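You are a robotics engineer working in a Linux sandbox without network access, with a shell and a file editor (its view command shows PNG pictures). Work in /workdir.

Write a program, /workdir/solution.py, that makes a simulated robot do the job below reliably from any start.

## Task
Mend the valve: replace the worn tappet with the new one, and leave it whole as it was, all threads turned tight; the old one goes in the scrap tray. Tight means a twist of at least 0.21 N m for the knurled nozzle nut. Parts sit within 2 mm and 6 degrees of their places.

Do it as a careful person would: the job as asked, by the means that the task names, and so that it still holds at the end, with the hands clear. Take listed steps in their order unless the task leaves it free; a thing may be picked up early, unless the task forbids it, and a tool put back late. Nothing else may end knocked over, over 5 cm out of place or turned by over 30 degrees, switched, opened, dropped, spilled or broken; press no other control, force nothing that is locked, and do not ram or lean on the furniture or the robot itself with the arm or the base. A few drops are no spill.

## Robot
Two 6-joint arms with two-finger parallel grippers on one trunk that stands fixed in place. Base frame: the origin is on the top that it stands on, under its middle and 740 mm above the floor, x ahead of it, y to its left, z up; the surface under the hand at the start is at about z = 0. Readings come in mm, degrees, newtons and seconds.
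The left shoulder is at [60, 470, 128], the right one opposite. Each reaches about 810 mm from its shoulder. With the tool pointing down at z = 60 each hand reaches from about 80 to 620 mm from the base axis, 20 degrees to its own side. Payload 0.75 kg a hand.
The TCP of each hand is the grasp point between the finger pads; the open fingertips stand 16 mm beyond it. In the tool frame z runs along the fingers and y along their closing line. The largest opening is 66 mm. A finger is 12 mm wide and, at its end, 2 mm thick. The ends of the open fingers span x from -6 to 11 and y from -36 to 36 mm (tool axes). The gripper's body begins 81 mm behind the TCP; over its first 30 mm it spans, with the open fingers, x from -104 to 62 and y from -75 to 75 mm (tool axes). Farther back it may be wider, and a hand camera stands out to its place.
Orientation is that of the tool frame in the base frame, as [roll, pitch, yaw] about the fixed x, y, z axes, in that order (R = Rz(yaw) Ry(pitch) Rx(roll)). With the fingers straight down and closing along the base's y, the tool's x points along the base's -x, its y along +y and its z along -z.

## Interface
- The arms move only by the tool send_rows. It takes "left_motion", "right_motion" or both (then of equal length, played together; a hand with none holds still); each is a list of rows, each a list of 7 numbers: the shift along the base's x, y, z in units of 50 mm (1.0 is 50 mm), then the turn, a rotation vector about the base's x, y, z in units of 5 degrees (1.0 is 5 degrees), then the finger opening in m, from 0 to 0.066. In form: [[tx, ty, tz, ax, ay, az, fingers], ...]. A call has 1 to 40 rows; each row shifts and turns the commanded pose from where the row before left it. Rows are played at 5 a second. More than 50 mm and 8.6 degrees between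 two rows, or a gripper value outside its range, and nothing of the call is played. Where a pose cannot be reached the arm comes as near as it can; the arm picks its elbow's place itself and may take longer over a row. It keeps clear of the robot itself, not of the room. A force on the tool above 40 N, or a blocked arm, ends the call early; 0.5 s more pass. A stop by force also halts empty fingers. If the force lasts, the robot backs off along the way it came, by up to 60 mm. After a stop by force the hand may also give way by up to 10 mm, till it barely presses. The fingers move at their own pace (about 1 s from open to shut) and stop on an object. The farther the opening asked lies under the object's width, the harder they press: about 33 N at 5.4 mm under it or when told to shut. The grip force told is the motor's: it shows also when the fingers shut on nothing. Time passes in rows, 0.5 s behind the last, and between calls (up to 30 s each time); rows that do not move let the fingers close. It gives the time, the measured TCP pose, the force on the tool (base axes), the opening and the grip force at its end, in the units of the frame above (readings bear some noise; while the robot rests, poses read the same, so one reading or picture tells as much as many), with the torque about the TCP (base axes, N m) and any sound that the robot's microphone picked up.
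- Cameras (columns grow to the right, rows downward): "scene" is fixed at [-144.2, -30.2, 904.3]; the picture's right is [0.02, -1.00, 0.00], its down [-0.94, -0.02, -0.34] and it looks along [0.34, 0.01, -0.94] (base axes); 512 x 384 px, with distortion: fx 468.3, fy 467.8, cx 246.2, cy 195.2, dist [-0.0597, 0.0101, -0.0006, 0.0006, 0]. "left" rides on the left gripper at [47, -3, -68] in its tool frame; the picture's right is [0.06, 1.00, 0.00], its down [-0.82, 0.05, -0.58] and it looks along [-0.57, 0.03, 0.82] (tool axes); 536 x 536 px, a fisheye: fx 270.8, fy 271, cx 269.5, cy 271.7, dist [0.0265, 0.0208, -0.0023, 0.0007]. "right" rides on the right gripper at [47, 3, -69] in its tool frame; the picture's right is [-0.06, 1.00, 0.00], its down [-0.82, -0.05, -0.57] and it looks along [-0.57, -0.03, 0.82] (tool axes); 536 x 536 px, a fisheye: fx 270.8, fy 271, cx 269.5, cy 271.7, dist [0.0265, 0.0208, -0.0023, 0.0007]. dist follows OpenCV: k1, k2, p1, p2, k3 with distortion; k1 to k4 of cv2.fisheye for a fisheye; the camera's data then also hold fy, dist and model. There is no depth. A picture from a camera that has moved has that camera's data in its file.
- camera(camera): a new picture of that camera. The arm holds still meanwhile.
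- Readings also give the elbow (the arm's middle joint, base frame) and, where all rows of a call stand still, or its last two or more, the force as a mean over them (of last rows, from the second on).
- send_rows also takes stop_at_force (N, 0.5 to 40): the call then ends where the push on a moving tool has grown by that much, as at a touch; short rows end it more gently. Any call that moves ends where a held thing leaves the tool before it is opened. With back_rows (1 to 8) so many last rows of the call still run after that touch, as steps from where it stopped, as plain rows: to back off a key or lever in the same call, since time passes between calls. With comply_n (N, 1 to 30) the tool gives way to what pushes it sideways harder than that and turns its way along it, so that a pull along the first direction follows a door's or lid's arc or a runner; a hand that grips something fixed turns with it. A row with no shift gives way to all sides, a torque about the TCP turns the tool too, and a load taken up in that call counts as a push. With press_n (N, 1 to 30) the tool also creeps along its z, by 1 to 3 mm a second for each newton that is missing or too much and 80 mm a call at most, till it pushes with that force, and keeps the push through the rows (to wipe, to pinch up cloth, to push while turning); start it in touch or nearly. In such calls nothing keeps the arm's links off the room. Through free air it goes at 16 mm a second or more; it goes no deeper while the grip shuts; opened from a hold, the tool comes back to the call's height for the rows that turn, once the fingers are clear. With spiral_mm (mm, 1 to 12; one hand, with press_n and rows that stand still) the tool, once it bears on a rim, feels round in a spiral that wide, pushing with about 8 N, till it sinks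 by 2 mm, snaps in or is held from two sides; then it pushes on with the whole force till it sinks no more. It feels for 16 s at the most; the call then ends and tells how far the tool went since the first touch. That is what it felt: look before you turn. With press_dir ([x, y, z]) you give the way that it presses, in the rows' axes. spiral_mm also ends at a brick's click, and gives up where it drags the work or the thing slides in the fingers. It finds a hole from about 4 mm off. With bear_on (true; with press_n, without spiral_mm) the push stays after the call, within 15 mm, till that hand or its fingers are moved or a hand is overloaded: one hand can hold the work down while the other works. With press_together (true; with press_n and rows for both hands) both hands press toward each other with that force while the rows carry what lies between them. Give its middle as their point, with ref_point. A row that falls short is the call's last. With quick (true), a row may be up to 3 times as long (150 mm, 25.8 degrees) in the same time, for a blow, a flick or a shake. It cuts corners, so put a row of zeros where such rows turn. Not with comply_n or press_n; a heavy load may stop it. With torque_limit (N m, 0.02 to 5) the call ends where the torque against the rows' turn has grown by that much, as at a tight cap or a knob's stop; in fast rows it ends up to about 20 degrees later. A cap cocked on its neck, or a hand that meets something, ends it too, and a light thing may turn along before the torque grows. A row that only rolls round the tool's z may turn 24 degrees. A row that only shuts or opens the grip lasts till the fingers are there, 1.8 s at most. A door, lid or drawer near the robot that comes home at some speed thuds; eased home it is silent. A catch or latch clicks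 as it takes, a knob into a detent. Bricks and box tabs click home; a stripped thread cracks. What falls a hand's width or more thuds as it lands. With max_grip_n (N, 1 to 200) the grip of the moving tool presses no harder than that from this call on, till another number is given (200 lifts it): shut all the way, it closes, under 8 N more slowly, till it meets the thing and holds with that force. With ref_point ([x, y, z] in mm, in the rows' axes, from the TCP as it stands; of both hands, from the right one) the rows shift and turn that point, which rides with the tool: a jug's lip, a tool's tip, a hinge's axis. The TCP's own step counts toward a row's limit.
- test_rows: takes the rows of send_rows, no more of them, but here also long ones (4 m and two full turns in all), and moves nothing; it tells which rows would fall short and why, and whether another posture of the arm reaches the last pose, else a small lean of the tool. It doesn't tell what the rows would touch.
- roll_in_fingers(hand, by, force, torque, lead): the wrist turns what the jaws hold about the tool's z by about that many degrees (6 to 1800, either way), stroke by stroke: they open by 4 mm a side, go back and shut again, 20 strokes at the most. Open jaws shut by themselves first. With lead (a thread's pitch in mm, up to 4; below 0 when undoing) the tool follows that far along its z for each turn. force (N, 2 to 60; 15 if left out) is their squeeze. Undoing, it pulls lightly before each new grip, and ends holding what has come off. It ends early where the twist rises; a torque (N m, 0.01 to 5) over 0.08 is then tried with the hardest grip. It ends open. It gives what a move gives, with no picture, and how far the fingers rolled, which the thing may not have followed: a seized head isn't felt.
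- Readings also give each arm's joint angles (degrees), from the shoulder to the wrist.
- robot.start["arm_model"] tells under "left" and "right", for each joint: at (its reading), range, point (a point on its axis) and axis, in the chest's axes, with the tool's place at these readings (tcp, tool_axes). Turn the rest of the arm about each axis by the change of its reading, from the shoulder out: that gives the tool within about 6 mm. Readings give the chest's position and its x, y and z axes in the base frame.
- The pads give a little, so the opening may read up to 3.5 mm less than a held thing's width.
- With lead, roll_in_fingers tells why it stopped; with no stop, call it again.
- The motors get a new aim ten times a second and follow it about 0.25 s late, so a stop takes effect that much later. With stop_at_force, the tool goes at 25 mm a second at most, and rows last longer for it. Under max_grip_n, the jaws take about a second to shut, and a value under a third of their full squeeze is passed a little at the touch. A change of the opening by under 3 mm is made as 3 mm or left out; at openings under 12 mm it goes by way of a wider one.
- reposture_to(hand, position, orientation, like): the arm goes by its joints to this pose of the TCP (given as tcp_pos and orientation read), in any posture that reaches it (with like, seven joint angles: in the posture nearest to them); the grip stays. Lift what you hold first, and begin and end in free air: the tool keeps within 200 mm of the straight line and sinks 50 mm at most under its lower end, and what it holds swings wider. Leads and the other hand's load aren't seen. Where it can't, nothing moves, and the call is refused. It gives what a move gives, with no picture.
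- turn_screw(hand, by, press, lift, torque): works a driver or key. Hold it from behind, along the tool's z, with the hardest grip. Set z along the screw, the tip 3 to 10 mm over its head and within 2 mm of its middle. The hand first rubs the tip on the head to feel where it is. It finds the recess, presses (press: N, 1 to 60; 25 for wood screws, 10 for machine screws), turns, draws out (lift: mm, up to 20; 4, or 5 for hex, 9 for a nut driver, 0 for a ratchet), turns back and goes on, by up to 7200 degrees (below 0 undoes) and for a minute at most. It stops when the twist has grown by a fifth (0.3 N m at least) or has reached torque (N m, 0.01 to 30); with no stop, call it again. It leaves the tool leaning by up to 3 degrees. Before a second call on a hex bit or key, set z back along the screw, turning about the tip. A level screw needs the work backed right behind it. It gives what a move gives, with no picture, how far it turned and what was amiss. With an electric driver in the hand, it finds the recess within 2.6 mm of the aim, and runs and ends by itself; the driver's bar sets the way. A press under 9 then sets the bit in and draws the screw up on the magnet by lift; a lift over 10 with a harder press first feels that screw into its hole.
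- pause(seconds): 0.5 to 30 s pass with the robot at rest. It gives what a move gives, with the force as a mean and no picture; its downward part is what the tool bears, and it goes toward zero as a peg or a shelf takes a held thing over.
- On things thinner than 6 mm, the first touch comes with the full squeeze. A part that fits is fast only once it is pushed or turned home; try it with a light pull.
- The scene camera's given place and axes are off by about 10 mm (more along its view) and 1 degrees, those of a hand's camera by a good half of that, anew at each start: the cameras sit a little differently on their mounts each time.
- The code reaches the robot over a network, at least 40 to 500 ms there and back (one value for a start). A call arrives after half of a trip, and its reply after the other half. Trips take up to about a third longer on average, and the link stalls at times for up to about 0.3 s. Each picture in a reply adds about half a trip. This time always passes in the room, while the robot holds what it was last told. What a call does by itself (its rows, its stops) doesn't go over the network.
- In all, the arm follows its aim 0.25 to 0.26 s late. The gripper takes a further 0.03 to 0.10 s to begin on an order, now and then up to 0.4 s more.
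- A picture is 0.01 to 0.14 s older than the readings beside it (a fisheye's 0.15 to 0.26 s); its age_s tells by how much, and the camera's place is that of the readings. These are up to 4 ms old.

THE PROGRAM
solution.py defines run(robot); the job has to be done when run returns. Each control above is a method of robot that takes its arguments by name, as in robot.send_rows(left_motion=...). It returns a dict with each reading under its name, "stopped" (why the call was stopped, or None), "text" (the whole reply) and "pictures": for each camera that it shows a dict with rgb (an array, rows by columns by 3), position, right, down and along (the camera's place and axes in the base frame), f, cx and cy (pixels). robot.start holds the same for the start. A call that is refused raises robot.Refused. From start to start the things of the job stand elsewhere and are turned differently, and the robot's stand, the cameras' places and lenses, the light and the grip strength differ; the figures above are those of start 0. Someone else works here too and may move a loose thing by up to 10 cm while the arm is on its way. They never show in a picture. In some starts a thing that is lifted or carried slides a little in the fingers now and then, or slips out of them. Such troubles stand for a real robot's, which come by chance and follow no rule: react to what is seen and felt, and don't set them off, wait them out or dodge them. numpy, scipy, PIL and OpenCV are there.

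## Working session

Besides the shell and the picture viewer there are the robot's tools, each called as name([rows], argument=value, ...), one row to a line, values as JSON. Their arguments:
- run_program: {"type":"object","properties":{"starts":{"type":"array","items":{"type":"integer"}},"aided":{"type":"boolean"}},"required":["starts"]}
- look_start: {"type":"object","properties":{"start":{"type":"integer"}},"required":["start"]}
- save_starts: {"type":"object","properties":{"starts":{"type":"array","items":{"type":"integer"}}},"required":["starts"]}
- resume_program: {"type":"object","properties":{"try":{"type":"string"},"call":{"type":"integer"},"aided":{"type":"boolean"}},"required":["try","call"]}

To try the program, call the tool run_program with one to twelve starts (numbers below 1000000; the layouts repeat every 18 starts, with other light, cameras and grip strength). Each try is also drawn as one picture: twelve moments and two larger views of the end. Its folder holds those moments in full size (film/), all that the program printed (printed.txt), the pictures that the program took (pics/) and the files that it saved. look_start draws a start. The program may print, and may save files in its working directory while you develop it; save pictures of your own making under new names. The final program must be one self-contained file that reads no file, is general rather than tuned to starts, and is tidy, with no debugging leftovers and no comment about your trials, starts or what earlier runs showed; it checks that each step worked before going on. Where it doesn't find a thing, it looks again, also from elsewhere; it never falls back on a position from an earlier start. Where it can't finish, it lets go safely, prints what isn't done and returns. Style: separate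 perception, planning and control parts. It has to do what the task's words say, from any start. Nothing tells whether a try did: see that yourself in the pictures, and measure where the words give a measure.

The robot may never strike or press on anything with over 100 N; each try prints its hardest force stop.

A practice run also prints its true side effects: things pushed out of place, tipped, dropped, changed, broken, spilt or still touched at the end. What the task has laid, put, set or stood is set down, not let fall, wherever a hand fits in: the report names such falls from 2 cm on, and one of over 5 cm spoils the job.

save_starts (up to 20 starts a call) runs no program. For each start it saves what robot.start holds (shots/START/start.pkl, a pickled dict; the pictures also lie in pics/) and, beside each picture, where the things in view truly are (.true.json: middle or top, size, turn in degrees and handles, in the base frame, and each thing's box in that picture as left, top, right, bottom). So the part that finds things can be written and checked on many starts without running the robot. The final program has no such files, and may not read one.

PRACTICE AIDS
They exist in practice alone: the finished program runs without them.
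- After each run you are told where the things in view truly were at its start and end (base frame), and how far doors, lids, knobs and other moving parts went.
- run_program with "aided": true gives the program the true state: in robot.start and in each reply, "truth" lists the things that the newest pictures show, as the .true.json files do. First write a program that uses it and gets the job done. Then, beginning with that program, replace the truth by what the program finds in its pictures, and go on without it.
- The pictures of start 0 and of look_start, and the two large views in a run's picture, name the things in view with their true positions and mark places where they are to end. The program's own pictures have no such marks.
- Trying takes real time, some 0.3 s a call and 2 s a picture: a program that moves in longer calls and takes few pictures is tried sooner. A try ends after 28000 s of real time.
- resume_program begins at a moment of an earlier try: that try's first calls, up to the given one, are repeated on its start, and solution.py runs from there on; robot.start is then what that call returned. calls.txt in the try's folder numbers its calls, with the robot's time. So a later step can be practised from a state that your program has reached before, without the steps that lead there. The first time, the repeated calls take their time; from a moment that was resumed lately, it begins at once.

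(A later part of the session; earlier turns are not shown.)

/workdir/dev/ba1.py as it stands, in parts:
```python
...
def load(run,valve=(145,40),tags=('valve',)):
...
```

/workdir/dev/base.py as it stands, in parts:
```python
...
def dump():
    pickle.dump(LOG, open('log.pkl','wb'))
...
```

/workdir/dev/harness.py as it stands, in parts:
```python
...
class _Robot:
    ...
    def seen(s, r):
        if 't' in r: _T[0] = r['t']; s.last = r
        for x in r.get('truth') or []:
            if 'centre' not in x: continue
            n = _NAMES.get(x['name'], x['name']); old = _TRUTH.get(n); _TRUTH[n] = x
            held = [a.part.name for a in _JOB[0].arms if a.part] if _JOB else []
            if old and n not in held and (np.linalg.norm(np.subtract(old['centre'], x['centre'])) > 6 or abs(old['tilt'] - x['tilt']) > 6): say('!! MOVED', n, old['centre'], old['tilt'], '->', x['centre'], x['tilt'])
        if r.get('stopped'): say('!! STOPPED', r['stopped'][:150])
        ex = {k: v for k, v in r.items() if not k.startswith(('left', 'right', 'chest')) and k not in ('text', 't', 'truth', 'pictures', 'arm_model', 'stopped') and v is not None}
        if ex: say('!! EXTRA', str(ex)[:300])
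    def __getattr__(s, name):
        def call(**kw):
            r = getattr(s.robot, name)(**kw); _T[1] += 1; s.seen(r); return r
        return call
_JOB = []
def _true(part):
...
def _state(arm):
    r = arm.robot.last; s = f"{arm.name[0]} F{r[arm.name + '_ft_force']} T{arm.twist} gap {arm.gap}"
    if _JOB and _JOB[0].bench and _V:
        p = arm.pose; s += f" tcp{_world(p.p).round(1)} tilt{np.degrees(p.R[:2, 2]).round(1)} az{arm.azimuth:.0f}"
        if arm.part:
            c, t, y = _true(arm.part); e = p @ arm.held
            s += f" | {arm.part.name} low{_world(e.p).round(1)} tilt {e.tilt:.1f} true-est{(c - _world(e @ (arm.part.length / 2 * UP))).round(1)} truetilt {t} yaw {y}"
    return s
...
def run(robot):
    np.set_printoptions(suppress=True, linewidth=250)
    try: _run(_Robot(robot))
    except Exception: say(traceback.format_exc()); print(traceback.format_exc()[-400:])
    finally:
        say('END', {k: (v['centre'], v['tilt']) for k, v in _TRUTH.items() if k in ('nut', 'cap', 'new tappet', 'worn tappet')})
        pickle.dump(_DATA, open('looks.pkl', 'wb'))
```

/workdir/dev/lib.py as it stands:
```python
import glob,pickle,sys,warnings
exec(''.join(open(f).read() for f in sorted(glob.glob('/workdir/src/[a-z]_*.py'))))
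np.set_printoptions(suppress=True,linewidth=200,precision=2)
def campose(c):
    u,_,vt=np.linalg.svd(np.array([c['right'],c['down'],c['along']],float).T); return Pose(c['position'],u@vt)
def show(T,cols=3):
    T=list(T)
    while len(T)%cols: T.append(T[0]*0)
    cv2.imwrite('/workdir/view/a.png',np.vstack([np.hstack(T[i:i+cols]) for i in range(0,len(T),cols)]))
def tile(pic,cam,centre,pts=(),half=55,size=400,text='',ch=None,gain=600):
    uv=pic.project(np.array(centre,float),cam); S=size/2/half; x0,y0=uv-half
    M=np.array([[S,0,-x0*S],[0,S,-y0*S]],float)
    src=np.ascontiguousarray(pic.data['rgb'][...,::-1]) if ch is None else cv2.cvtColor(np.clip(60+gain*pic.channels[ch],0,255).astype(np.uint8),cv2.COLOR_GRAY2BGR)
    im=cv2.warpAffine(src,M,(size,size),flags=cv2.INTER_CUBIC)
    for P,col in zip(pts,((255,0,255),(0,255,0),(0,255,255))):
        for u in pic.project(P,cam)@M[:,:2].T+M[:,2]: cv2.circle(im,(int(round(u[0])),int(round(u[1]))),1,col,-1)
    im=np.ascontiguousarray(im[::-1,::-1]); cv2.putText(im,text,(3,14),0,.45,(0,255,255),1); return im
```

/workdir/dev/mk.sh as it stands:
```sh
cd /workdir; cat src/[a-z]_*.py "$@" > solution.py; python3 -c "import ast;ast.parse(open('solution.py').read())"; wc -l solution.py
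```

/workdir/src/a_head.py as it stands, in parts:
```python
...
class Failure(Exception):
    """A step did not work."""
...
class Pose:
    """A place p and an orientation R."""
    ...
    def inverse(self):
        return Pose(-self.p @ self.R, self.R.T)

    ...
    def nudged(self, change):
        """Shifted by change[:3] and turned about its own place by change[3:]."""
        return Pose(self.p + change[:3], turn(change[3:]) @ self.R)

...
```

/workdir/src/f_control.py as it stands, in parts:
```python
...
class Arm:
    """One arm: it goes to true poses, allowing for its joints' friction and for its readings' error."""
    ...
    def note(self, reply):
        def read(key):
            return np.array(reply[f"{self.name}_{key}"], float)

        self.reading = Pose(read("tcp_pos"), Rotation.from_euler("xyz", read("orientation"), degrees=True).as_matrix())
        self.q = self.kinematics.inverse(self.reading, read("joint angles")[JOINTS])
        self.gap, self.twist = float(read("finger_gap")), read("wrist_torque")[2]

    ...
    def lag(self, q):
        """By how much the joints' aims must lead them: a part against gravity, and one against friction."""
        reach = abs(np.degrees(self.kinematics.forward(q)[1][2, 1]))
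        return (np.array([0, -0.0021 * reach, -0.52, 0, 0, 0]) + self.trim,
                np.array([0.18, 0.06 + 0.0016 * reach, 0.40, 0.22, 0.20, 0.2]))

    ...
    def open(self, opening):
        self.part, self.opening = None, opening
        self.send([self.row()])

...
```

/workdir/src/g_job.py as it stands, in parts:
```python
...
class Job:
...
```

```bash
cd /workdir; cut -c1-230 runs/023_start0/log.txt | head -90
```

```text
  0    0.0  survey
  1    2.1    move 1 [ 0.9 -0.4 -7.2  1.2  0.8 -0.1] l F[2.2, -3.7, 2.2] T0.02 gap 66.0
  3    6.0    move 1 [  1.5   0.9 -10.4  -1.3   0.9   0.1] r F[3.1, 3.2, 3.1] T0.03 gap 66.0
  4    7.0    first_sight left
  5    8.9      move 1 [-0.2 -1.   0.2 -0.   0.1 -0.2] l F[-1.6, 5.0, -4.6] T-0.01 gap 66.0
  7   10.5      !! EXTRA {'taken': ''}
  9   12.3      !! EXTRA {'taken': ''}
 10   15.5    move 1 [-0.1  2.7 -1.6  0.6  0.1 -0.1] l F[2.8, -4.4, 2.3] T0.01 gap 66.0
 10   15.5    first_sight right
 11   17.5      move 1 [ 0.3  0.9  0.6  0.1 -0.1 -0.3] r F[-0.2, -5.2, -4.2] T-0.04 gap 66.0
 13   19.0      !! EXTRA {'taken': ''}
 15   20.9      !! EXTRA {'taken': ''}
 16   24.1    move 1 [-0.8 -0.7 -1.7 -0.5  0.1  0.1] r F[2.0, 3.0, 2.9] T-0.02 gap 66.0
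 16   24.1      fit new tappet [ 0.1  0.   0.   0.  -0.  -0. ] 36 1.0
 16   24.1    spot new tappet True
 16   24.1  fixture [137.8  38.4   0. ] 0.0 true [145.  40.   0.] tray [ 135. -210.   11.] block [135. 237.  17.] leaflet [354.  14. 127.] new [192.4 188.5   0. ] [193. 190.  24.]
 16   24.1  unscrew left
 18   31.0    move 1 [-1.7  0.1  0.2  0.1  0.2 -0.3] l F[-0.3, -0.8, 2.0] T0.0 gap 42.8 tcp[146.7  39.8 149.8] tilt[ 0.2 -0.1] az80
 19   31.0    !! EXTRA {'taken': ''}
 19   31.0    look #0 [-0.82  0.81  2.87 -0.14  0.14  0.09] 150 0.85 l F[-0.3, -0.8, 2.0] T0.0 gap 42.8 tcp[147.   40.3 151.9] tilt[ 0.3 -0.2] az80
 20   36.8    move 1 [-0.8 -0.6  1.5 -0.2  0.2 -0. ] l F[1.5, -1.1, 2.7] T0.0 gap 42.8 tcp[145.8  40.6 138.5] tilt[0.2 0.2] az-85
 21   36.8    !! EXTRA {'taken': ''}
 21   36.8    look #1 [ 1.48 -0.68 -0.24  0.09  0.    0.39] 135 0.83 l F[1.5, -1.1, 2.7] T0.0 gap 42.8 tcp[147.2  41.2 138. ] tilt[0.1 0.4] az-85
 22   38.5    move 1 [ 0.4 -0.6  0.7 -0.4  0.1 -0.1] l F[0.3, -1.4, 2.2] T0.03 gap 42.8 tcp[144.6  40.6 111.3] tilt[0.1 0.4] az-85
 23   39.4    roll 0 l F[-0.4, 1.5, 0.9] T0.0 gap 42.8 tcp[144.5  40.8 110.2] tilt[0.1 0.4] az-85
 25   41.3    settle 2 [ 0.1  0.4  0.5 -0.4  0.2 -0.3] l F[0.5, -0.9, 0.8] T0.01 gap 42.8 tcp[144.9  39.6 106.5] tilt[0.2 0.4] az-85
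 26   42.6    grasp True l F[-0.8, -0.1, 0.2] T-0.01 gap 31.6 tcp[145.   39.8 106.4] tilt[0.4 0.5] az-85 | nut low[145.2  40.   84. ] tilt 0.5 true-est[-0.1 -0.  -0. ] truetilt 0 yaw -90.0 [ 0.  -0.  22.4]
 27   46.1    roll 165 l F[0.1, 0.0, -0.9] T-0.02 gap 31.6 tcp[143.8  39.5 107.2] tilt[0.3 0.4] az80 | nut low[143.9  39.6  84.8] tilt 0.9 true-est[ 1.2  0.6 -0.8] truetilt 0 yaw 74.0
 29   49.6    roll -165 l F[-0.1, 0.2, 0.0] T-0.06 gap 42.5 tcp[145.7  39.5 106.6] tilt[0.5 0.4] az-85
 30   50.5    settle 1 [ 0.1  0.5  0.1 -0.4  0.3 -0. ] l F[0.9, -6.9, -2.2] T-0.04 gap 42.5 tcp[144.9  39.5 107.6] tilt[0.3 0.4] az-85
 31   51.9    grasp True l F[1.1, -11.4, -1.0] T-0.02 gap 31.3 tcp[145.3  39.6 108.5] tilt[0.2 0.2] az-85 | nut low[145.4  40.   84.7] tilt 0.3 true-est[-0.3 -0.  -0.7] truetilt 0 yaw 74.0 [ 0.3 -0.  23.8]
 32   55.5    roll 165 l F[1.8, -6.7, -1.5] T-0.07 gap 30.9 tcp[144.   39.7 109.1] tilt[0.1 0.1] az80 | nut low[144.   39.4  85.3] tilt 0.3 true-est[ 1.1  0.6 -0.3] truetilt 0 yaw -120.0
 34   59.5    roll -165 l F[-0.1, -3.4, -1.0] T-0.02 gap 43.2 tcp[144.8  39.7 109.7] tilt[0.2 0.1] az-84
 35   60.4    settle 1 [ 0.1  0.6  0.5 -0.2  0.1  0.1] l F[-1.3, 1.2, 2.2] T0.0 gap 43.2 tcp[144.9  39.4 107.9] tilt[0.1 0.2] az-85
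 36   61.7    grasp True l F[-0.8, 3.9, 1.8] T0.06 gap 31.6 tcp[145.4  39.1 106.8] tilt[0.1 0.3] az-85 | nut low[145.4  40.   85.4] tilt 0.2 true-est[-0.3 -0.  -0.4] truetilt 0 yaw -120.0 [ 0.8 -0.  21.4]
 37   65.2    roll 165 l F[-0.8, 3.8, 3.7] T-0.07 gap 31.6 tcp[144.1  39.9 107.3] tilt[0.  0.4] az79 | nut low[144.   39.2  85.9] tilt 0.7 true-est[1.  0.9 0.1] truetilt 0 yaw 44.0
 39   68.7    roll -165 l F[0.5, 0.9, -0.1] T-0.04 gap 42.8 tcp[145.4  39.3 105.8] tilt[0.2 0.5] az-84
 41   70.5    settle 2 [ 0.   0.5  0.5 -0.2  0.1 -0.2] l F[0.7, -6.7, -2.2] T-0.03 gap 42.8 tcp[145.   39.5 108.6] tilt[0.1 0.2] az-85
 42   71.8    grasp True l F[2.8, -7.3, 0.1] T-0.03 gap 31.3 tcp[145.2  39.6 108.7] tilt[0.1 0.2] az-85 | nut low[145.2  40.   86.1] tilt 0.2 true-est[-0.2 -0.  -0.1] truetilt 0 yaw 44.0 [ 0.3 -0.  22.6]
 43   75.4    roll 165 l F[1.7, -5.2, -0.2] T-0.05 gap 31.3 tcp[143.7  39.8 109.2] tilt[-0.2  0.1] az80 | nut low[143.6  39.5  86.6] tilt 0.3 true-est[1.3 0.6 0.4] truetilt 0 yaw -151.0
 45   78.9    roll -165 l F[1.6, -9.2, -0.4] T0.04 gap 43.2 tcp[144.6  39.9 109.7] tilt[-0.1  0.1] az-84
 45   78.9    settle 0 [ 0.4  0.1  0.  -0.1 -0.1 -0.5] l F[1.6, -9.2, -0.4] T0.04 gap 43.2 tcp[144.6  39.9 109.7] tilt[-0.1  0.1] az-84
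 46   80.2    grasp True l F[0.8, -3.8, -3.0] T0.03 gap 31.6 tcp[145.1  39.9 109.7] tilt[-0. -0.] az-85 | nut low[145.1  40.   86.7] tilt 0.1 true-est[-0.1 -0.   0.3] truetilt 0 yaw -151.0 [ 0.1 -0.  23. ]
 47   83.8    roll 165 l F[2.3, -9.6, -0.3] T-0.02 gap 31.6 tcp[143.9  39.7 110.6] tilt[-0.1 -0.3] az79 | nut low[143.9  39.5  87.7] tilt 0.3 true-est[ 1.1  0.5 -0.7] truetilt 0 yaw 13.0
 49   87.3    roll -165 l F[0.9, -7.3, -0.4] T0.01 gap 42.5 tcp[145.1  40.  111. ] tilt[-0.  -0.1] az-84
 49   87.3    settle 0 [-0.1 -0.  -0.6  0.1 -0.  -0.5] l F[0.9, -7.3, -0.4] T0.01 gap 42.5 tcp[145.1  40.  111. ] tilt[-0.  -0.1] az-84
 50   88.7    grasp True l F[0.9, -2.8, -0.1] T-0.07 gap 31.3 tcp[145.5  40.4 111. ] tilt[-0.2 -0.1] az-85 | nut low[145.4  40.   87.4] tilt 0.2 true-est[-0.5 -0.  -0.4] truetilt 0 yaw 13.0 [-0.3 -0.  23.6]
 51   92.2    roll 165 l F[1.4, -7.3, -0.6] T0.03 gap 31.3 tcp[143.8  39.5 111.5] tilt[-0.1 -0.5] az80 | nut low[143.8  39.6  87.9] tilt 0.5 true-est[1.2 0.2 0.1] truetilt 0 yaw 178.0
 53   95.7    roll -165 l F[0.2, -0.6, -2.0] T0.0 gap 43.2 tcp[144.5  40.8 111.4] tilt[-0.1 -0. ] az-85
 55   97.6    settle 2 [0.2 0.4 0.3 0.5 0.1 0.7] l F[0.0, -1.8, -0.8] T-0.02 gap 43.2 tcp[144.8  39.6 110.8] tilt[ 0.1 -0.5] az-86
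 56   98.9    grasp True l F[0.6, -3.0, 0.0] T0.03 gap 31.6 tcp[145.2  39.8 110.8] tilt[-0.  -0.4] az-86 | nut low[145.2  40.   88.1] tilt 0.1 true-est[-0.2 -0.  -0.1] truetilt 0 yaw 178.0 [ 0.4 -0.  22.7]
 57  102.5    roll 165 l F[1.3, -4.9, 1.6] T0.02 gap 31.6 tcp[144.1  40.  111.8] tilt[-0.1 -0.5] az79 | nut low[143.9  39.4  89.1] tilt 0.9 true-est[ 1.   0.3 -0.1] truetilt 0 yaw -18.0
 59  106.0    roll -164 l F[-0.8, 1.3, 0.4] T-0.01 gap 42.5 tcp[145.3  40.5 111. ] tilt[ 0.1 -0.3] az-84
 59  106.0    settle 0 [-0.3 -0.5  0.8  0.3  0.1 -0.6] l F[-0.8, 1.3, 0.4] T-0.01 gap 42.5 tcp[145.3  40.5 111. ] tilt[ 0.1 -0.3] az-84
 60  107.3    grasp True l F[-1.3, -0.8, -0.6] T0.0 gap 31.3 tcp[145.3  40.5 111. ] tilt[ 0.1 -0.3] az-85 | nut low[145.4  40.   88.8] tilt 0.0 true-est[-0.3 -0.   0.2] truetilt 0 yaw -18.0 [-0.4 -0.  22.2]
 61  110.8    roll 165 l F[1.5, -1.4, 0.6] T-0.02 gap 31.3 tcp[143.8  39.4 111.9] tilt[-0.  -0.7] az80 | nut low[143.8  39.5  89.7] tilt 1.0 true-est[ 1.2  0.3 -0.7] truetilt 0 yaw 147.0
 63  114.3    roll -165 l F[-0.9, -0.1, -0.6] T0.0 gap 43.2 tcp[144.8  39.5 111.1] tilt[-0.  -0.6] az-84
 67  118.2    settle 4 [-0.3  0.8  2.9  1.2  0.2  0.8] l F[1.1, -6.5, -1.5] T-0.03 gap 43.2 tcp[145.3  39.2 109.6] tilt[ 0.2 -1.2] az-86
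 68  119.7    grasp True l F[0.7, -4.4, -1.3] T0.03 gap 31.6 tcp[145.3  39.2 109.8] tilt[ 0.2 -1.2] az-86 | nut low[145.3  40.   89.5] tilt 0.1 true-est[-0.2 -0.  -0.5] truetilt 0 yaw 147.0 [ 1.2 -0.  20.3]
 69  123.3    roll 165 l F[0.5, -6.4, -0.6] T-0.01 gap 31.6 tcp[144.1  40.2 110.9] tilt[-0.  -1.2] az78 | nut low[143.9  38.6  90.6] tilt 2.4 true-est[ 1.1  0.8 -0.6] truetilt 1 yaw -49.0
 71  126.8    roll -164 l F[1.4, -4.9, -1.7] T-0.01 gap 42.5 tcp[145.4  39.9 111.1] tilt[ 0.3 -1.3] az-84
 75  130.6    settle 4 [-0.5  1.3  1.6  2.   0.4  0.9] l F[0.9, -9.3, -0.1] T0.02 gap 42.5 tcp[145.5  38.7 111.6] tilt[ 0.4 -2. ] az-86
 76  132.0    grasp True l F[1.3, -7.9, 0.5] T0.02 gap 31.3 tcp[145.2  38.8 111.7] tilt[ 0.4 -2.1] az-86 | nut low[145.3  40.   90.2] tilt 0.3 true-est[-0.2 -0.  -0.2] truetilt 0 yaw -48.0 [ 2.  -0.  21.4]
 77  135.5    roll 165 l F[1.0, -2.7, 0.6] T-0.01 gap 31.3 tcp[144.3  41.7 112.4] tilt[ 0.2 -1.6] az78 | nut low[144.   39.1  91. ] tilt 3.7 true-est[ 1. -0. -1.] truetilt 3 yaw 117.0
 78  136.4        step l F[-0.1, -1.1, -1.6] T0.0 gap 31.3 tcp[144.3  41.7 112.4] tilt[ 0.2 -1.9] az77 | nut low[143.9  39.   91. ] tilt 4.0 true-est[1. 0. 0.] truetilt 3 yaw 116.0
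 79  137.4        step l F[-0.6, -1.9, -1.1] T0.0 gap 31.3 tcp[144.3  41.7 112.5] tilt[ 0.2 -1.9] az77 | nut low[143.9  39.   91.1] tilt 4.0 true-est[ 1.   0.  -0.1] truetilt 3 yaw 116.0
 79  137.4    slide False 2 [ 0.1 -0.   8.9  0.3  0.   0.8] l F[-0.6, -1.9, -1.1] T0.0 gap 31.3 tcp[144.3  41.7 112.5] tilt[ 0.2 -1.9] az77 | nut low[143.9  39.   91.1] tilt 4.0 true-est[ 1.   0.  -0.1] truetilt 3 yaw 116.0
 79  137.4    slide True 0 [ 0.1 -0.  -0.1  0.3  0.   0.8] l F[-0.6, -1.9, -1.1] T0.0 gap 31.3 tcp[144.3  41.7 112.5] tilt[ 0.2 -1.9] az77 | nut low[143.9  39.   91.1] tilt 4.0 true-est[ 1.   0.  -0.1] truetilt 3 yaw 116.0
 81  140.8    roll -162 l F[0.9, -5.0, -1.3] T-0.01 gap 43.5 tcp[146.9  38.7 116.2] tilt[ 0.7 -3.3] az-84
 85  144.6    settle 4 [-0.5  2.2  1.4  1.  -0.2  0.8] l F[1.1, -4.3, -1.4] T0.02 gap 43.5 tcp[145.5  37.8 111.9] tilt[-0.2 -1. ] az-86
 86  146.1    grasp True l F[0.7, -7.4, 0.2] T0.0 gap 31.6 tcp[145.8  37.8 112.1] tilt[-0.1 -1. ] az-85 | nut low[145.6  40.   90.3] tilt 0.2 true-est[-0.6 -0.  -0.3] truetilt 0 yaw 118.0 [ 2.6 -0.  21.8]
 87  149.8    roll 165 l F[0.3, -1.9, -0.1] T0.03 gap 31.6 tcp[144.7  41.6 112.7] tilt[-0.5 -0.3] az79 | nut low[144.   38.9  90.9] tilt 1.4 true-est[ 0.8  0.8 -0.9] truetilt 1 yaw -77.0
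 88  150.8        step l F[-0.2, -0.1, -2.0] T0.02 gap 31.6 tcp[144.6  41.7 112.6] tilt[-0.4 -0.5] az79 | nut low[144.   39.   90.9] tilt 1.5 true-est[ 0.9  0.7 -0.9] truetilt 1 yaw -77.0
 89  151.7        step l F[0.2, -3.0, -0.6] T-0.01 gap 31.6 tcp[144.6  41.9 112.8] tilt[-0.3 -0.8] az79 | nut low[144.   39.   91.1] tilt 1.8 true-est[ 0.9  0.6 -1.1] truetilt 1 yaw -78.0
 89  151.7    slide False 2 [ 0.1 -0.2  8.9  0.5  0.2  0.6] l F[0.2, -3.0, -0.6] T-0.01 gap 31.6 tcp[144.6  41.9 112.8] tilt[-0.3 -0.8] az79 | nut low[144.   39.   91.1] tilt 1.8 true-est[ 0.9  0.6 -1.1] truetilt 1 yaw -78.0
 89  151.7    slide True 0 [ 0.1 -0.2 -0.1  0.5  0.2  0.6] l F[0.2, -3.0, -0.6] T-0.01 gap 31.6 tcp[144.6  41.9 112.8] tilt[-0.3 -0.8] az79 | nut low[144.   39.   91.1] tilt 1.8 true-est[ 0.9  0.6 -1.1] truetilt 1 yaw -78.0
 91  155.2    roll -164 l F[-0.2, -2.4, -1.1] T0.0 gap 42.5 tcp[146.2  39.4 116.5] tilt[-0.  -1.9] az-85
 95  159.0    settle 4 [-0.3  2.1  2.2  1.9 -0.3  1. ] l F[1.8, -7.5, 0.5] T-0.01 gap 42.5 tcp[145.3  37.9 111.1] tilt[-0.4 -1.9] az-86
 96  160.3    grasp True l F[1.0, -5.0, 0.8] T0.02 gap 31.6 tcp[145.7  38.2 110.9] tilt[-0.2 -1.9] az-86 | nut low[145.5  40.   90.3] tilt 0.3 true-est[-0.5 -0.  -0.3] truetilt 0 yaw -78.0 [ 2.6 -0.  20.5]
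 97  163.9    roll 165 l F[1.5, -2.0, 1.8] T-0.01 gap 31.6 tcp[144.8  41.7 111.4] tilt[-0.5 -1.2] az79 | nut low[144.1  38.8  91. ] tilt 3.2 true-est[ 0.7  0.5 -0.9] truetilt 2 yaw 87.0
 98  164.9        step l F[-0.2, -1.8, -1.3] T-0.03 gap 31.3 tcp[144.7  41.4 111.4] tilt[-0.5 -1.4] az78 | nut low[144.   38.4  91. ] tilt 3.4 true-est[ 0.8  0.8 -0.9] truetilt 1 yaw 87.0
 99  165.8        step l F[-1.0, -2.8, -1.6] T0.03 gap 31.3 tcp[144.6  40.8 111.5] tilt[-0.4 -1.7] az78 | nut low[144.   37.7  91.1] tilt 3.7 true-est[ 0.8  1.4 -1. ] truetilt 1 yaw 90.0
 99  165.8    slide False 2 [0.1 0.9 8.9 0.6 0.2 0.8] l F[-1.0, -2.8, -1.6] T0.03 gap 31.3 tcp[144.6  40.8 111.5] tilt[-0.4 -1.7] az78 | nut low[144.   37.7  91.1] tilt 3.7 true-est[ 0.8  1.4 -1. ] truetilt 1 yaw 90.0
 99  165.8    slide True 0 [ 0.1  0.9 -0.1  0.6  0.2  0.8] l F[-1.0, -2.8, -1.6] T0.03 gap 31.3 tcp[144.6  40.8 111.5] tilt[-0.4 -1.7] az78 | nut low[144.   37.7  91.1] tilt 3.7 true-est[ 0.8  1.4 -1. ] truetilt 1 yaw 90.0
101  169.4    roll -163 l F[-0.3, -0.6, -2.3] T0.05 gap 42.8 tcp[146.   38.1 115.4] tilt[-0.1 -3. ] az-84
105  173.1    settle 4 [-0.7  2.7  0.9  1.3 -0.6  0.7] l F[0.8, -2.1, -0.3] T-0.04 gap 42.8 tcp[145.7  37.3 112.4] tilt[-0.6 -1.3] az-86
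106  174.6    grasp True l F[0.3, -3.2, -0.2] T-0.02 gap 32.0 tcp[145.3  37.2 112.7] tilt[-0.7 -1.3] az-86 | nut low[144.8  40.   90.3] tilt 0.8 true-est[ 0.   0.  -0.3] truetilt 0 yaw 91.0 [ 3.3  0.  22.4]
107  178.2    roll 165 l F[-1.3, 6.5, 1.2] T-0.09 gap 32.0 tcp[144.8  41.8 112.9] tilt[-1.  -0.4] az79 | nut low[143.8  38.4  90.5] tilt 2.1 true-est[ 0.9  1.1 -0.5] truetilt 1 yaw -105.0
108  179.1        step l F[0.0, 0.3, -1.5] T0.03 gap 32.0 tcp[144.8  42.  112.8] tilt[-0.9 -0.6] az79 | nut low[143.8  38.5  90.5] tilt 2.2 true-est[ 0.9  1.  -0.5] truetilt 1 yaw -105.0
109  180.1        step l F[0.7, -2.7, -0.8] T0.0 gap 32.0 tcp[144.8  42.1 113. ] tilt[-0.9 -0.9] az78 | nut low[143.8  38.5  90.7] tilt 2.5 true-est[ 0.9  1.  -0.7] truetilt 1 yaw -106.0
```

```bash
cd /workdir; sed -n '62,80p' runs/023_start0/calls.txt | cut -c1-400; ls runs/023_start0
```

```text
62 112.0 s send_rows
63 114.3 s send_rows
64 115.2 s send_rows
65 116.3 s send_rows
66 117.2 s send_rows
67 118.2 s send_rows
68 119.7 s send_rows
69 123.3 s send_rows
70 124.5 s send_rows
71 126.8 s send_rows
72 127.8 s send_rows
73 128.8 s send_rows
74 129.7 s send_rows
75 130.6 s send_rows
76 132.0 s send_rows
77 135.5 s send_rows
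78 136.4 s send_rows
79 137.4 s send_rows
80 138.5 s send_rows
calls.txt
film
film.png
log.txt
looks.pkl
pics
printed.txt
solution.py
```

```bash
cd /workdir; python3 - <<'E'
p='/workdir/dev/harness.py'; s=open(p).read()
s=s.replace("'arm_model', 'stopped')","'arm_model', 'stopped', 'taken')")
s=s.replace("s.seen(r); return r","s.seen(r); _CALLS.append((name, kw, {k: v for k, v in r.items() if k not in ('pictures', 'truth')}, [(vars(a.command), a.trim.copy()) for a in _JOB[0].arms])); return r")
s=s.replace("_JOB = []","_JOB = []; _CALLS = []")
s=s.replace("pickle.dump(_DATA, open('looks.pkl', 'wb'))","pickle.dump(_DATA, open('looks.pkl', 'wb')); pickle.dump((_CALLS, {k: v for k, v in robot.start.items() if k != 'pictures'}), open('calls.pkl', 'wb'))")
s=s.replace("""    if _JOB and _JOB[0].bench and _V:""","""    w, f = arm.lag(arm.q); s += f" lag{((arm.kinematics.inverse(arm.command, arm.q) - arm.q - w) / f).round(1)[:5]} trim{arm.trim[1:3].round(2)}"
    if _JOB and _JOB[0].bench and _V:""")
open(p,'w').write(s)
E
cat > dev/stop1.py <<'E'
_g=Job.grip_nut; _n=[0]
def _g2(self,*a):
    _n[0]+=1
    if _n[0]>11: raise Failure('stop')
    return _g(self,*a)
Job.grip_nut=_g2
E
sh dev/mk.sh dev/harness.py dev/stop1.py
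```

```text
1549 solution.py
```

run_program(starts=[0,3], aided=true)

```text
start 0: the program ran to its end; ended at 148 s after 86 calls; force stops 0; side effects: none; picture: runs/024_start0/film.png
truly, at the start (base frame, mm): new tappet middle [193.0, 190.0, 24.0], turned 178.0 degrees; brass nozzle cap middle [145.0, 40.0, 109.0], turned -90.0 degrees; knurled nozzle nut middle [145.0, 40.0, 98.0], turned -90.0 degrees; scrap tray top [135.0, -210.0, 4.0], turned -90.0 degrees; leaflet middle [368.0, -22.0, 133.0], turned -87.0 degrees; tappet block middle [135.0, 240.0, 17.0], turned -90.0 degrees; scrap tray middle [135.0, -210.0, 11.0], turned -90.0 degrees; seal kit carton middle [395.0, 500.0, 43.0], turned -94.0 degrees
truly, at the end (base frame, mm): new tappet middle [193.0, 190.0, 24.0], turned 178.0 degrees; brass nozzle cap middle [145.0, 40.0, 109.0], turned -90.0 degrees; knurled nozzle nut middle [145.0, 40.0, 104.0], turned -84.0 degrees; scrap tray top [135.0, -210.0, 4.0], turned -90.0 degrees; tappet block middle [135.0, 240.0, 17.0], turned -90.0 degrees; leaflet middle [368.0, -22.0, 133.0], turned -87.0 degrees; scrap tray middle [135.0, -210.0, 11.0], turned -90.0 degrees
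Not done: stop.

start 3: the program ran to its end; ended at 154 s after 98 calls; force stops 0; side effects: none; picture: runs/024_start3/film.png
truly, at the start (base frame, mm): new tappet middle [191.0, 129.0, 24.0], turned 151.0 degrees; brass nozzle cap middle [145.0, 40.0, 109.0], turned -90.0 degrees; knurled nozzle nut middle [145.0, 40.0, 98.0], turned -90.0 degrees; scrap tray top [135.0, -210.0, 4.0], turned -90.0 degrees; leaflet middle [366.0, -30.0, 133.0], turned -90.0 degrees; tappet block middle [135.0, 240.0, 17.0], turned -90.0 degrees; scrap tray middle [135.0, -210.0, 11.0], turned -90.0 degrees; seal kit carton middle [395.0, 500.0, 43.0], turned -94.0 degrees
truly, at the end (base frame, mm): new tappet middle [191.0, 129.0, 24.0], turned 151.0 degrees; brass nozzle cap middle [145.0, 40.0, 109.0], turned -89.0 degrees; knurled nozzle nut middle [145.0, 40.0, 104.0], turned -76.0 degrees; scrap tray top [135.0, -210.0, 4.0], turned -90.0 degrees; leaflet middle [366.0, -30.0, 133.0], turned -90.0 degrees; tappet block middle [135.0, 240.0, 17.0], turned -90.0 degrees; scrap tray middle [135.0, -210.0, 11.0], turned -90.0 degrees
Not done: stop.
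```

```bash
cd /workdir; cat > dev/t19.py <<'E'
exec(open('/workdir/dev/lib.py').read())
run=sys.argv[1]; C,S=pickle.load(open(f'runs/{run}/calls.pkl','rb')); A=Arm(type('R',(),dict(start=S)),'left'); last=A.q
for i,(n,kw,r,cmd) in enumerate(C):
    if n!='send_rows' or 'left_motion' not in kw: continue
    A.note(r); c=Pose(**cmd[0][0])
    for row in np.array(kw['left_motion']): c=c.nudged(np.r_[50*row[:3],5*row[3:6]])
    qc=A.kinematics.inverse(c,A.q)
    if int(sys.argv[2])<=i+1<=int(sys.argv[3]): print(i+1,len(kw['left_motion']),kw['left_motion'][0][6],'went',(A.q-last).round(2),'lag',(qc-A.q).round(2),'trim',cmd[0][1][1:3],r['left_ft_force'])
    last=A.q
E
python3 dev/t19.py 024_start0 22 86
```

```text
22 3 0.043 went [ 0.1   1.24  3.3   0.03 -4.42  0.22] lag [ 0.21 -0.44  0.26  0.01 -0.59  0.19] trim [-0.02  0.09] [0.4, -0.1, 2.9]
23 1 0.043 went [ 0.04  0.07  0.17 -0.01 -0.14 -0.05] lag [ 0.18 -0.51  0.09  0.03 -0.45  0.16] trim [-0.08  0.16] [0.6, -1.1, 2.5]
24 1 0.043 went [-0.02  0.28  0.02  0.41 -0.24  0.17] lag [ 0.11 -0.14 -0.18 -0.04 -0.13  0.38] trim [-0.08  0.16] [-0.2, -0.9, 3.2]
25 2 0.0 went [-0.06  0.1   0.09 -0.01 -0.09  0.04] lag [ 0.17 -0.24 -0.27 -0.03 -0.05  0.34] trim [-0.06  0.16] [-0.1, 3.5, 4.1]
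26 14 0.0 went [  0.    -0.04  -0.01   0.04  -0.12 164.68] lag [ 0.17 -0.27 -0.27 -0.04  0.08  0.65] trim [-0.06  0.16] [0.4, 2.9, 4.4]
27 1 0.043 went [ 0.02  0.12 -0.02 -0.04  0.02  0.53] lag [ 0.15 -0.39 -0.25 -0.    0.05  0.12] trim [-0.06  0.16] [-0.3, 1.8, 0.2]
28 8 0.043 went [   0.03    0.19   -0.12    0.07    0.29 -165.39] lag [ 0.12 -0.54 -0.2  -0.1  -0.12 -0.07] trim [-0.06  0.16] [-0.2, 4.3, -0.2]
29 1 0.043 went [ 0.02 -0.32  0.14 -0.16 -0.23  0.18] lag [ 0.04 -1.74 -0.41 -0.3   0.17  0.2 ] trim [-0.06  0.16] [1.0, -6.6, -0.7]
30 2 0.0 went [ 0.03 -0.04  0.02 -0.1   0.   -0.04] lag [ 0.01 -1.71 -0.43 -0.2   0.17  0.24] trim [-0.05  0.16] [1.2, -8.6, -0.5]
31 14 0.0 went [  0.08  -0.17   0.08  -0.07  -0.31 164.6 ] lag [-0.07 -1.62 -0.54 -0.1   0.48  0.63] trim [-0.05  0.16] [0.3, -4.7, -3.0]
32 1 0.043 went [-0.01 -0.03 -0.01 -0.12  0.35  0.51] lag [-0.06 -1.59 -0.52  0.02  0.14  0.13] trim [-0.05  0.16] [0.9, -1.6, -1.8]
33 8 0.043 went [  -0.07   -0.     -0.08    0.12   -0.13 -164.88] lag [ 0.01 -1.54 -0.51 -0.13  0.38 -0.17] trim [-0.05  0.16] [0.0, -5.9, -0.6]
34 2 0.0 went [ 0.09 -0.    0.05 -0.09 -0.16 -0.08] lag [-0.07 -1.54 -0.56 -0.04  0.54 -0.09] trim [-0.05  0.16] [-0.2, -4.5, -1.0]
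35 14 0.0 went [ -0.08  -0.08  -0.01   0.15   0.25 164.34] lag [ 0.01 -1.53 -0.56 -0.16  0.3   0.56] trim [-0.05  0.16] [1.0, -0.4, -0.4]
36 1 0.043 went [ 0.02 -0.01  0.05 -0.18  0.15  0.67] lag [-0.01 -1.51 -0.61  0.02  0.15 -0.1 ] trim [-0.05  0.16] [0.5, 1.0, -1.5]
37 8 0.043 went [   0.04   -0.     -0.07   -0.07   -0.36 -164.8 ] lag [-0.05 -1.47 -0.6   0.06  0.62 -0.57] trim [-0.05  0.16] [0.2, -2.4, -0.8]
38 1 0.043 went [ 0.01 -0.04  0.07  0.   -0.03 -0.09] lag [-0.03 -1.18 -0.55  0.03  0.52 -0.34] trim [-0.05  0.16] [0.9, -5.9, 1.1]
39 1 0.043 went [-0.01  0.03  0.13 -0.02  0.04 -0.  ] lag [-0.01 -1.11 -0.58  0.04  0.5  -0.1 ] trim [-0.05  0.16] [-0.3, -0.7, -1.7]
40 2 0.0 went [ 0.02 -0.01  0.01  0.1   0.01 -0.01] lag [-0.03 -1.11 -0.59 -0.07  0.49 -0.09] trim [-0.05  0.16] [0.3, -4.8, 2.2]
41 14 0.0 went [  0.08  -0.11   0.06  -0.01  -0.29 164.18] lag [-0.11 -1.07 -0.67 -0.03  0.79  0.73] trim [-0.05  0.16] [0.3, -2.5, 0.8]
42 1 0.043 went [-0.04  0.02 -0.02  0.05  0.16  0.64] lag [-0.07 -1.09 -0.65 -0.08  0.63  0.09] trim [-0.05  0.16] [-0.4, -3.2, -0.1]
43 8 0.043 went [  -0.01    0.03    0.04   -0.13    0.01 -164.85] lag [-0.06 -1.08 -0.75  0.03  0.74 -0.15] trim [-0.05  0.16] [0.0, -3.1, -0.4]
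44 2 0.0 went [-0.02  0.01 -0.01  0.09  0.11 -0.16] lag [-0.04 -1.09 -0.73 -0.07  0.63  0.01] trim [-0.05  0.16] [-0.3, 1.7, 0.1]
45 14 0.0 went [  0.1   -0.03  -0.12  -0.07  -0.32 164.41] lag [-0.14 -1.13 -0.64  0.03  0.95  0.58] trim [-0.05  0.16] [0.7, -4.4, 0.5]
46 1 0.043 went [-0.03  0.05 -0.08 -0.    0.59  0.34] lag [-0.11 -1.18 -0.56  0.03  0.36  0.24] trim [-0.05  0.16] [-0.5, 1.0, 0.1]
47 8 0.043 went [  -0.04    0.04    0.09    0.08   -0.32 -164.62] lag [-0.07 -1.18 -0.71 -0.07  0.79  0.09] trim [-0.05  0.16] [0.5, -3.0, 0.8]
48 1 0.043 went [-0.12 -0.05  0.14  0.07 -0.62 -0.61] lag [ 0.08 -1.88 -0.68 -0.48  0.72  0.23] trim [-0.05  0.16] [0.5, -7.7, -1.0]
49 1 0.043 went [ 0.02 -0.27  0.22 -0.09 -0.06  0.05] lag [ 0.02 -1.82 -0.74 -0.02  0.83  0.32] trim [-0.05  0.16] [2.4, -8.2, 0.8]
50 1 0.043 went [-0.02 -0.    0.06  0.1  -0.05 -0.05] lag [ 0.03 -1.38 -0.67 -0.11  0.67  0.15] trim [-0.07  0.04] [0.8, -1.7, -1.4]
51 1 0.043 went [ 0.01  0.01 -0.04 -0.1   0.01  0.04] lag [ 0.01 -1.92 -0.53  0.05  0.7   0.04] trim [-0.07  0.04] [1.2, -9.0, -0.1]
52 2 0.0 went [ 0.03 -0.07  0.11  0.12 -0.12 -0.  ] lag [-0.02 -1.85 -0.65 -0.07  0.82  0.04] trim [-0.07  0.04] [0.8, -7.8, -0.1]
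53 14 0.0 went [  0.13  -0.24   0.24  -0.28   0.07 164.58] lag [-0.15 -1.68 -0.91  0.25  0.76  0.44] trim [-0.07  0.04] [0.3, -1.3, -1.9]
54 1 0.043 went [-0.01 -0.03 -0.12  0.12  0.41  0.03] lag [-0.14 -1.65 -0.79  0.13  0.34  0.41] trim [-0.07  0.04] [0.5, -2.4, -1.8]
55 8 0.043 went [  -0.08    0.02   -0.16    0.15   -0.17 -163.88] lag [-0.06 -1.63 -0.7  -0.05  0.62  0.1 ] trim [-0.07  0.04] [1.3, -7.8, -1.0]
56 2 0.0 went [-0.   -0.02  0.06  0.01 -0.14 -0.1 ] lag [-0.06 -1.6  -0.76 -0.06  0.76  0.19] trim [-0.07  0.04] [0.3, -9.1, 0.2]
57 14 0.0 went [  0.11  -0.11   0.07  -0.24  -0.19 164.56] lag [-0.17 -1.56 -0.85  0.2   0.95  0.62] trim [-0.07  0.04] [0.9, -3.5, -0.3]
58 1 0.043 went [-0.05 -0.02  0.08  0.05  0.08  0.23] lag [-0.12 -1.55 -0.92  0.15  0.87  0.39] trim [-0.07  0.04] [0.8, -2.0, -1.6]
59 8 0.043 went [  -0.11   -0.01    0.03    0.2    -0.11 -164.53] lag [-0.01 -1.5  -1.02 -0.07  1.1  -0.1 ] trim [-0.07  0.04] [0.7, -6.0, 0.2]
60 2 0.0 went [ 0.01 -0.04  0.05  0.02 -0.11 -0.19] lag [-0.02 -1.46 -1.06 -0.09  1.21  0.09] trim [-0.07  0.04] [1.4, -3.5, 0.3]
61 14 0.0 went [  0.12  -0.09   0.04  -0.27   0.1  164.46] lag [-0.13 -1.44 -1.13  0.2   1.11  0.61] trim [-0.07  0.04] [0.3, -4.0, 0.4]
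62 1 0.043 went [-0.05  0.01 -0.11  0.1   0.15  0.11] lag [-0.08 -1.45 -1.01  0.11  0.96  0.5 ] trim [-0.07  0.04] [0.2, -2.4, -0.4]
63 8 0.043 went [  -0.05   -0.04    0.06    0.14    0.1  -164.27] lag [-0.04 -1.37 -1.13 -0.06  0.98 -0.16] trim [-0.07  0.04] [1.2, -2.2, 0.2]
64 2 0.0 went [-0.05  0.05 -0.08  0.11  0.11 -0.69] lag [ 0.01 -1.42 -1.05 -0.17  0.87  0.53] trim [-0.07  0.04] [0.4, 0.3, 0.4]
65 14 0.0 went [  0.17  -0.05  -0.04  -0.28  -0.31 165.15] lag [-0.16 -1.44 -1.03  0.14  1.19  0.37] trim [-0.07  0.04] [0.4, -5.8, 1.0]
66 1 0.043 went [ 0.   -0.   -0.02 -0.02  0.35  0.19] lag [-0.16 -1.44 -1.01  0.16  0.83  0.19] trim [-0.07  0.04] [-1.0, -1.1, -0.8]
67 8 0.043 went [  -0.1    -0.02    0.12    0.19   -0.01 -164.83] lag [-0.06 -1.38 -1.19 -0.06  0.96 -0.2 ] trim [-0.07  0.04] [-0.1, 1.2, -1.4]
68 1 0.043 went [-0.01 -0.01 -0.01 -0.14 -1.08 -1.41] lag [-0.02 -1.18 -0.67 -0.27  0.64  0.31] trim [-0.07  0.04] [0.4, -1.5, 1.3]
69 1 0.043 went [ 0.01 -0.03  0.37 -0.13 -0.33  0.37] lag [-0.02 -1.06 -0.94  0.02  1.4   0.23] trim [-0.07  0.04] [-0.3, -4.7, 1.1]
70 1 0.043 went [-0.01 -0.01  0.02  0.09  0.09 -0.04] lag [-0.   -1.95 -0.8  -0.08  0.91  0.14] trim [-0.07 -0.09] [1.8, -6.4, -0.2]
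71 1 0.043 went [-0.01 -0.11  0.29 -0.11 -0.19  0.03] lag [ 0.01 -1.96 -0.99  0.07  1.18  0.04] trim [-0.07 -0.09] [1.3, -8.2, -0.4]
72 2 0.0 went [ 0.06 -0.11  0.1   0.2   0.04  0.09] lag [-0.05 -1.85 -1.09 -0.14  1.13 -0.05] trim [-0.07 -0.21] [0.2, -2.3, -0.2]
73 14 0.0 went [  0.04  -0.15   0.09  -0.25   0.18 164.98] lag [-0.09 -1.77 -1.2   0.14  0.96 -0.05] trim [-0.07 -0.21] [0.3, -2.9, 0.2]
74 1 0.0 went [ 0.04 -0.23  0.35 -0.08 -0.47 -0.  ] lag [-0.09 -2.1  -1.28  0.15  0.57 -0.42] trim [-0.07 -0.21] [0.8, -5.6, 0.6]
75 1 0.0 went [-0.   -0.01 -0.    0.01  0.   -0.21] lag [-0.04 -2.41 -0.93  0.06  0.1  -0.32] trim [-0.07 -0.21] [0.3, -3.5, -0.5]
76 1 0.043 went [-0.   -0.18  0.08  0.   -0.68 -0.26] lag [-0.04 -2.23 -1.01  0.06  0.77 -0.07] trim [-0.07 -0.21] [1.4, -5.4, -1.4]
77 8 0.043 went [   0.     -0.27    0.03    0.17   -0.34 -164.  ] lag [-0.04 -1.92 -1.1  -0.13  1.23  0.07] trim [-0.07 -0.21] [1.2, -6.6, -0.8]
78 1 0.043 went [-0.06  1.99 -1.68 -0.03  2.7  -0.01] lag [ 0.04 -0.53 -1.78 -0.33  1.42  0.5 ] trim [-0.07 -0.21] [-0.8, 6.8, -0.3]
79 1 0.043 went [-0.02 -0.42 -0.09 -0.08 -0.52 -0.27] lag [ 0.05 -2.08 -0.97 -0.03  1.06 -0.17] trim [-0.14 -0.34] [1.4, -8.8, 0.7]
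80 1 0.043 went [-0.01 -0.08  0.1   0.   -0.03 -0.11] lag [ 0.03 -2.01 -1.02 -0.02  1.29  0.02] trim [-0.2  -0.34] [0.6, -9.5, 0.1]
81 1 0.043 went [ 0.05 -0.04  0.03 -0.    0.    0.05] lag [-0.03 -2.04 -0.97 -0.01  1.24 -0.04] trim [-0.2  -0.34] [1.3, -8.6, -0.2]
82 2 0.0 went [-0.05 -0.08  0.1   0.19  0.19 -0.22] lag [ 0.02 -1.97 -1.07 -0.2   1.06  0.19] trim [-0.2  -0.34] [1.4, -6.4, -0.7]
83 14 0.0 went [  0.04  -0.36   0.49  -0.21   0.02 164.77] lag [-0.02 -1.68 -1.59  0.04  1.05  0.41] trim [-0.2  -0.34] [-0.2, 1.4, -0.2]
84 1 0.0 went [-0.01 -0.08  0.12  0.05 -0.15 -0.42] lag [ 0.   -2.39 -1.17 -0.03  0.25 -0.01] trim [-0.2  -0.34] [0.4, -1.9, 0.2]
85 1 0.0 went [ 0.02 -0.32  0.47 -0.03 -0.62 -0.24] lag [-0.02 -2.24 -1.49  0.01  0.72  0.23] trim [-0.2  -0.34] [0.6, -3.9, -0.4]
86 1 0.043 went [ 0.02 -0.11 -0.03 -0.05 -0.53  0.07] lag [-0.04 -2.13 -1.46  0.06  1.24  0.16] trim [-0.2  -0.34] [0.6, -4.8, -1.9]
```

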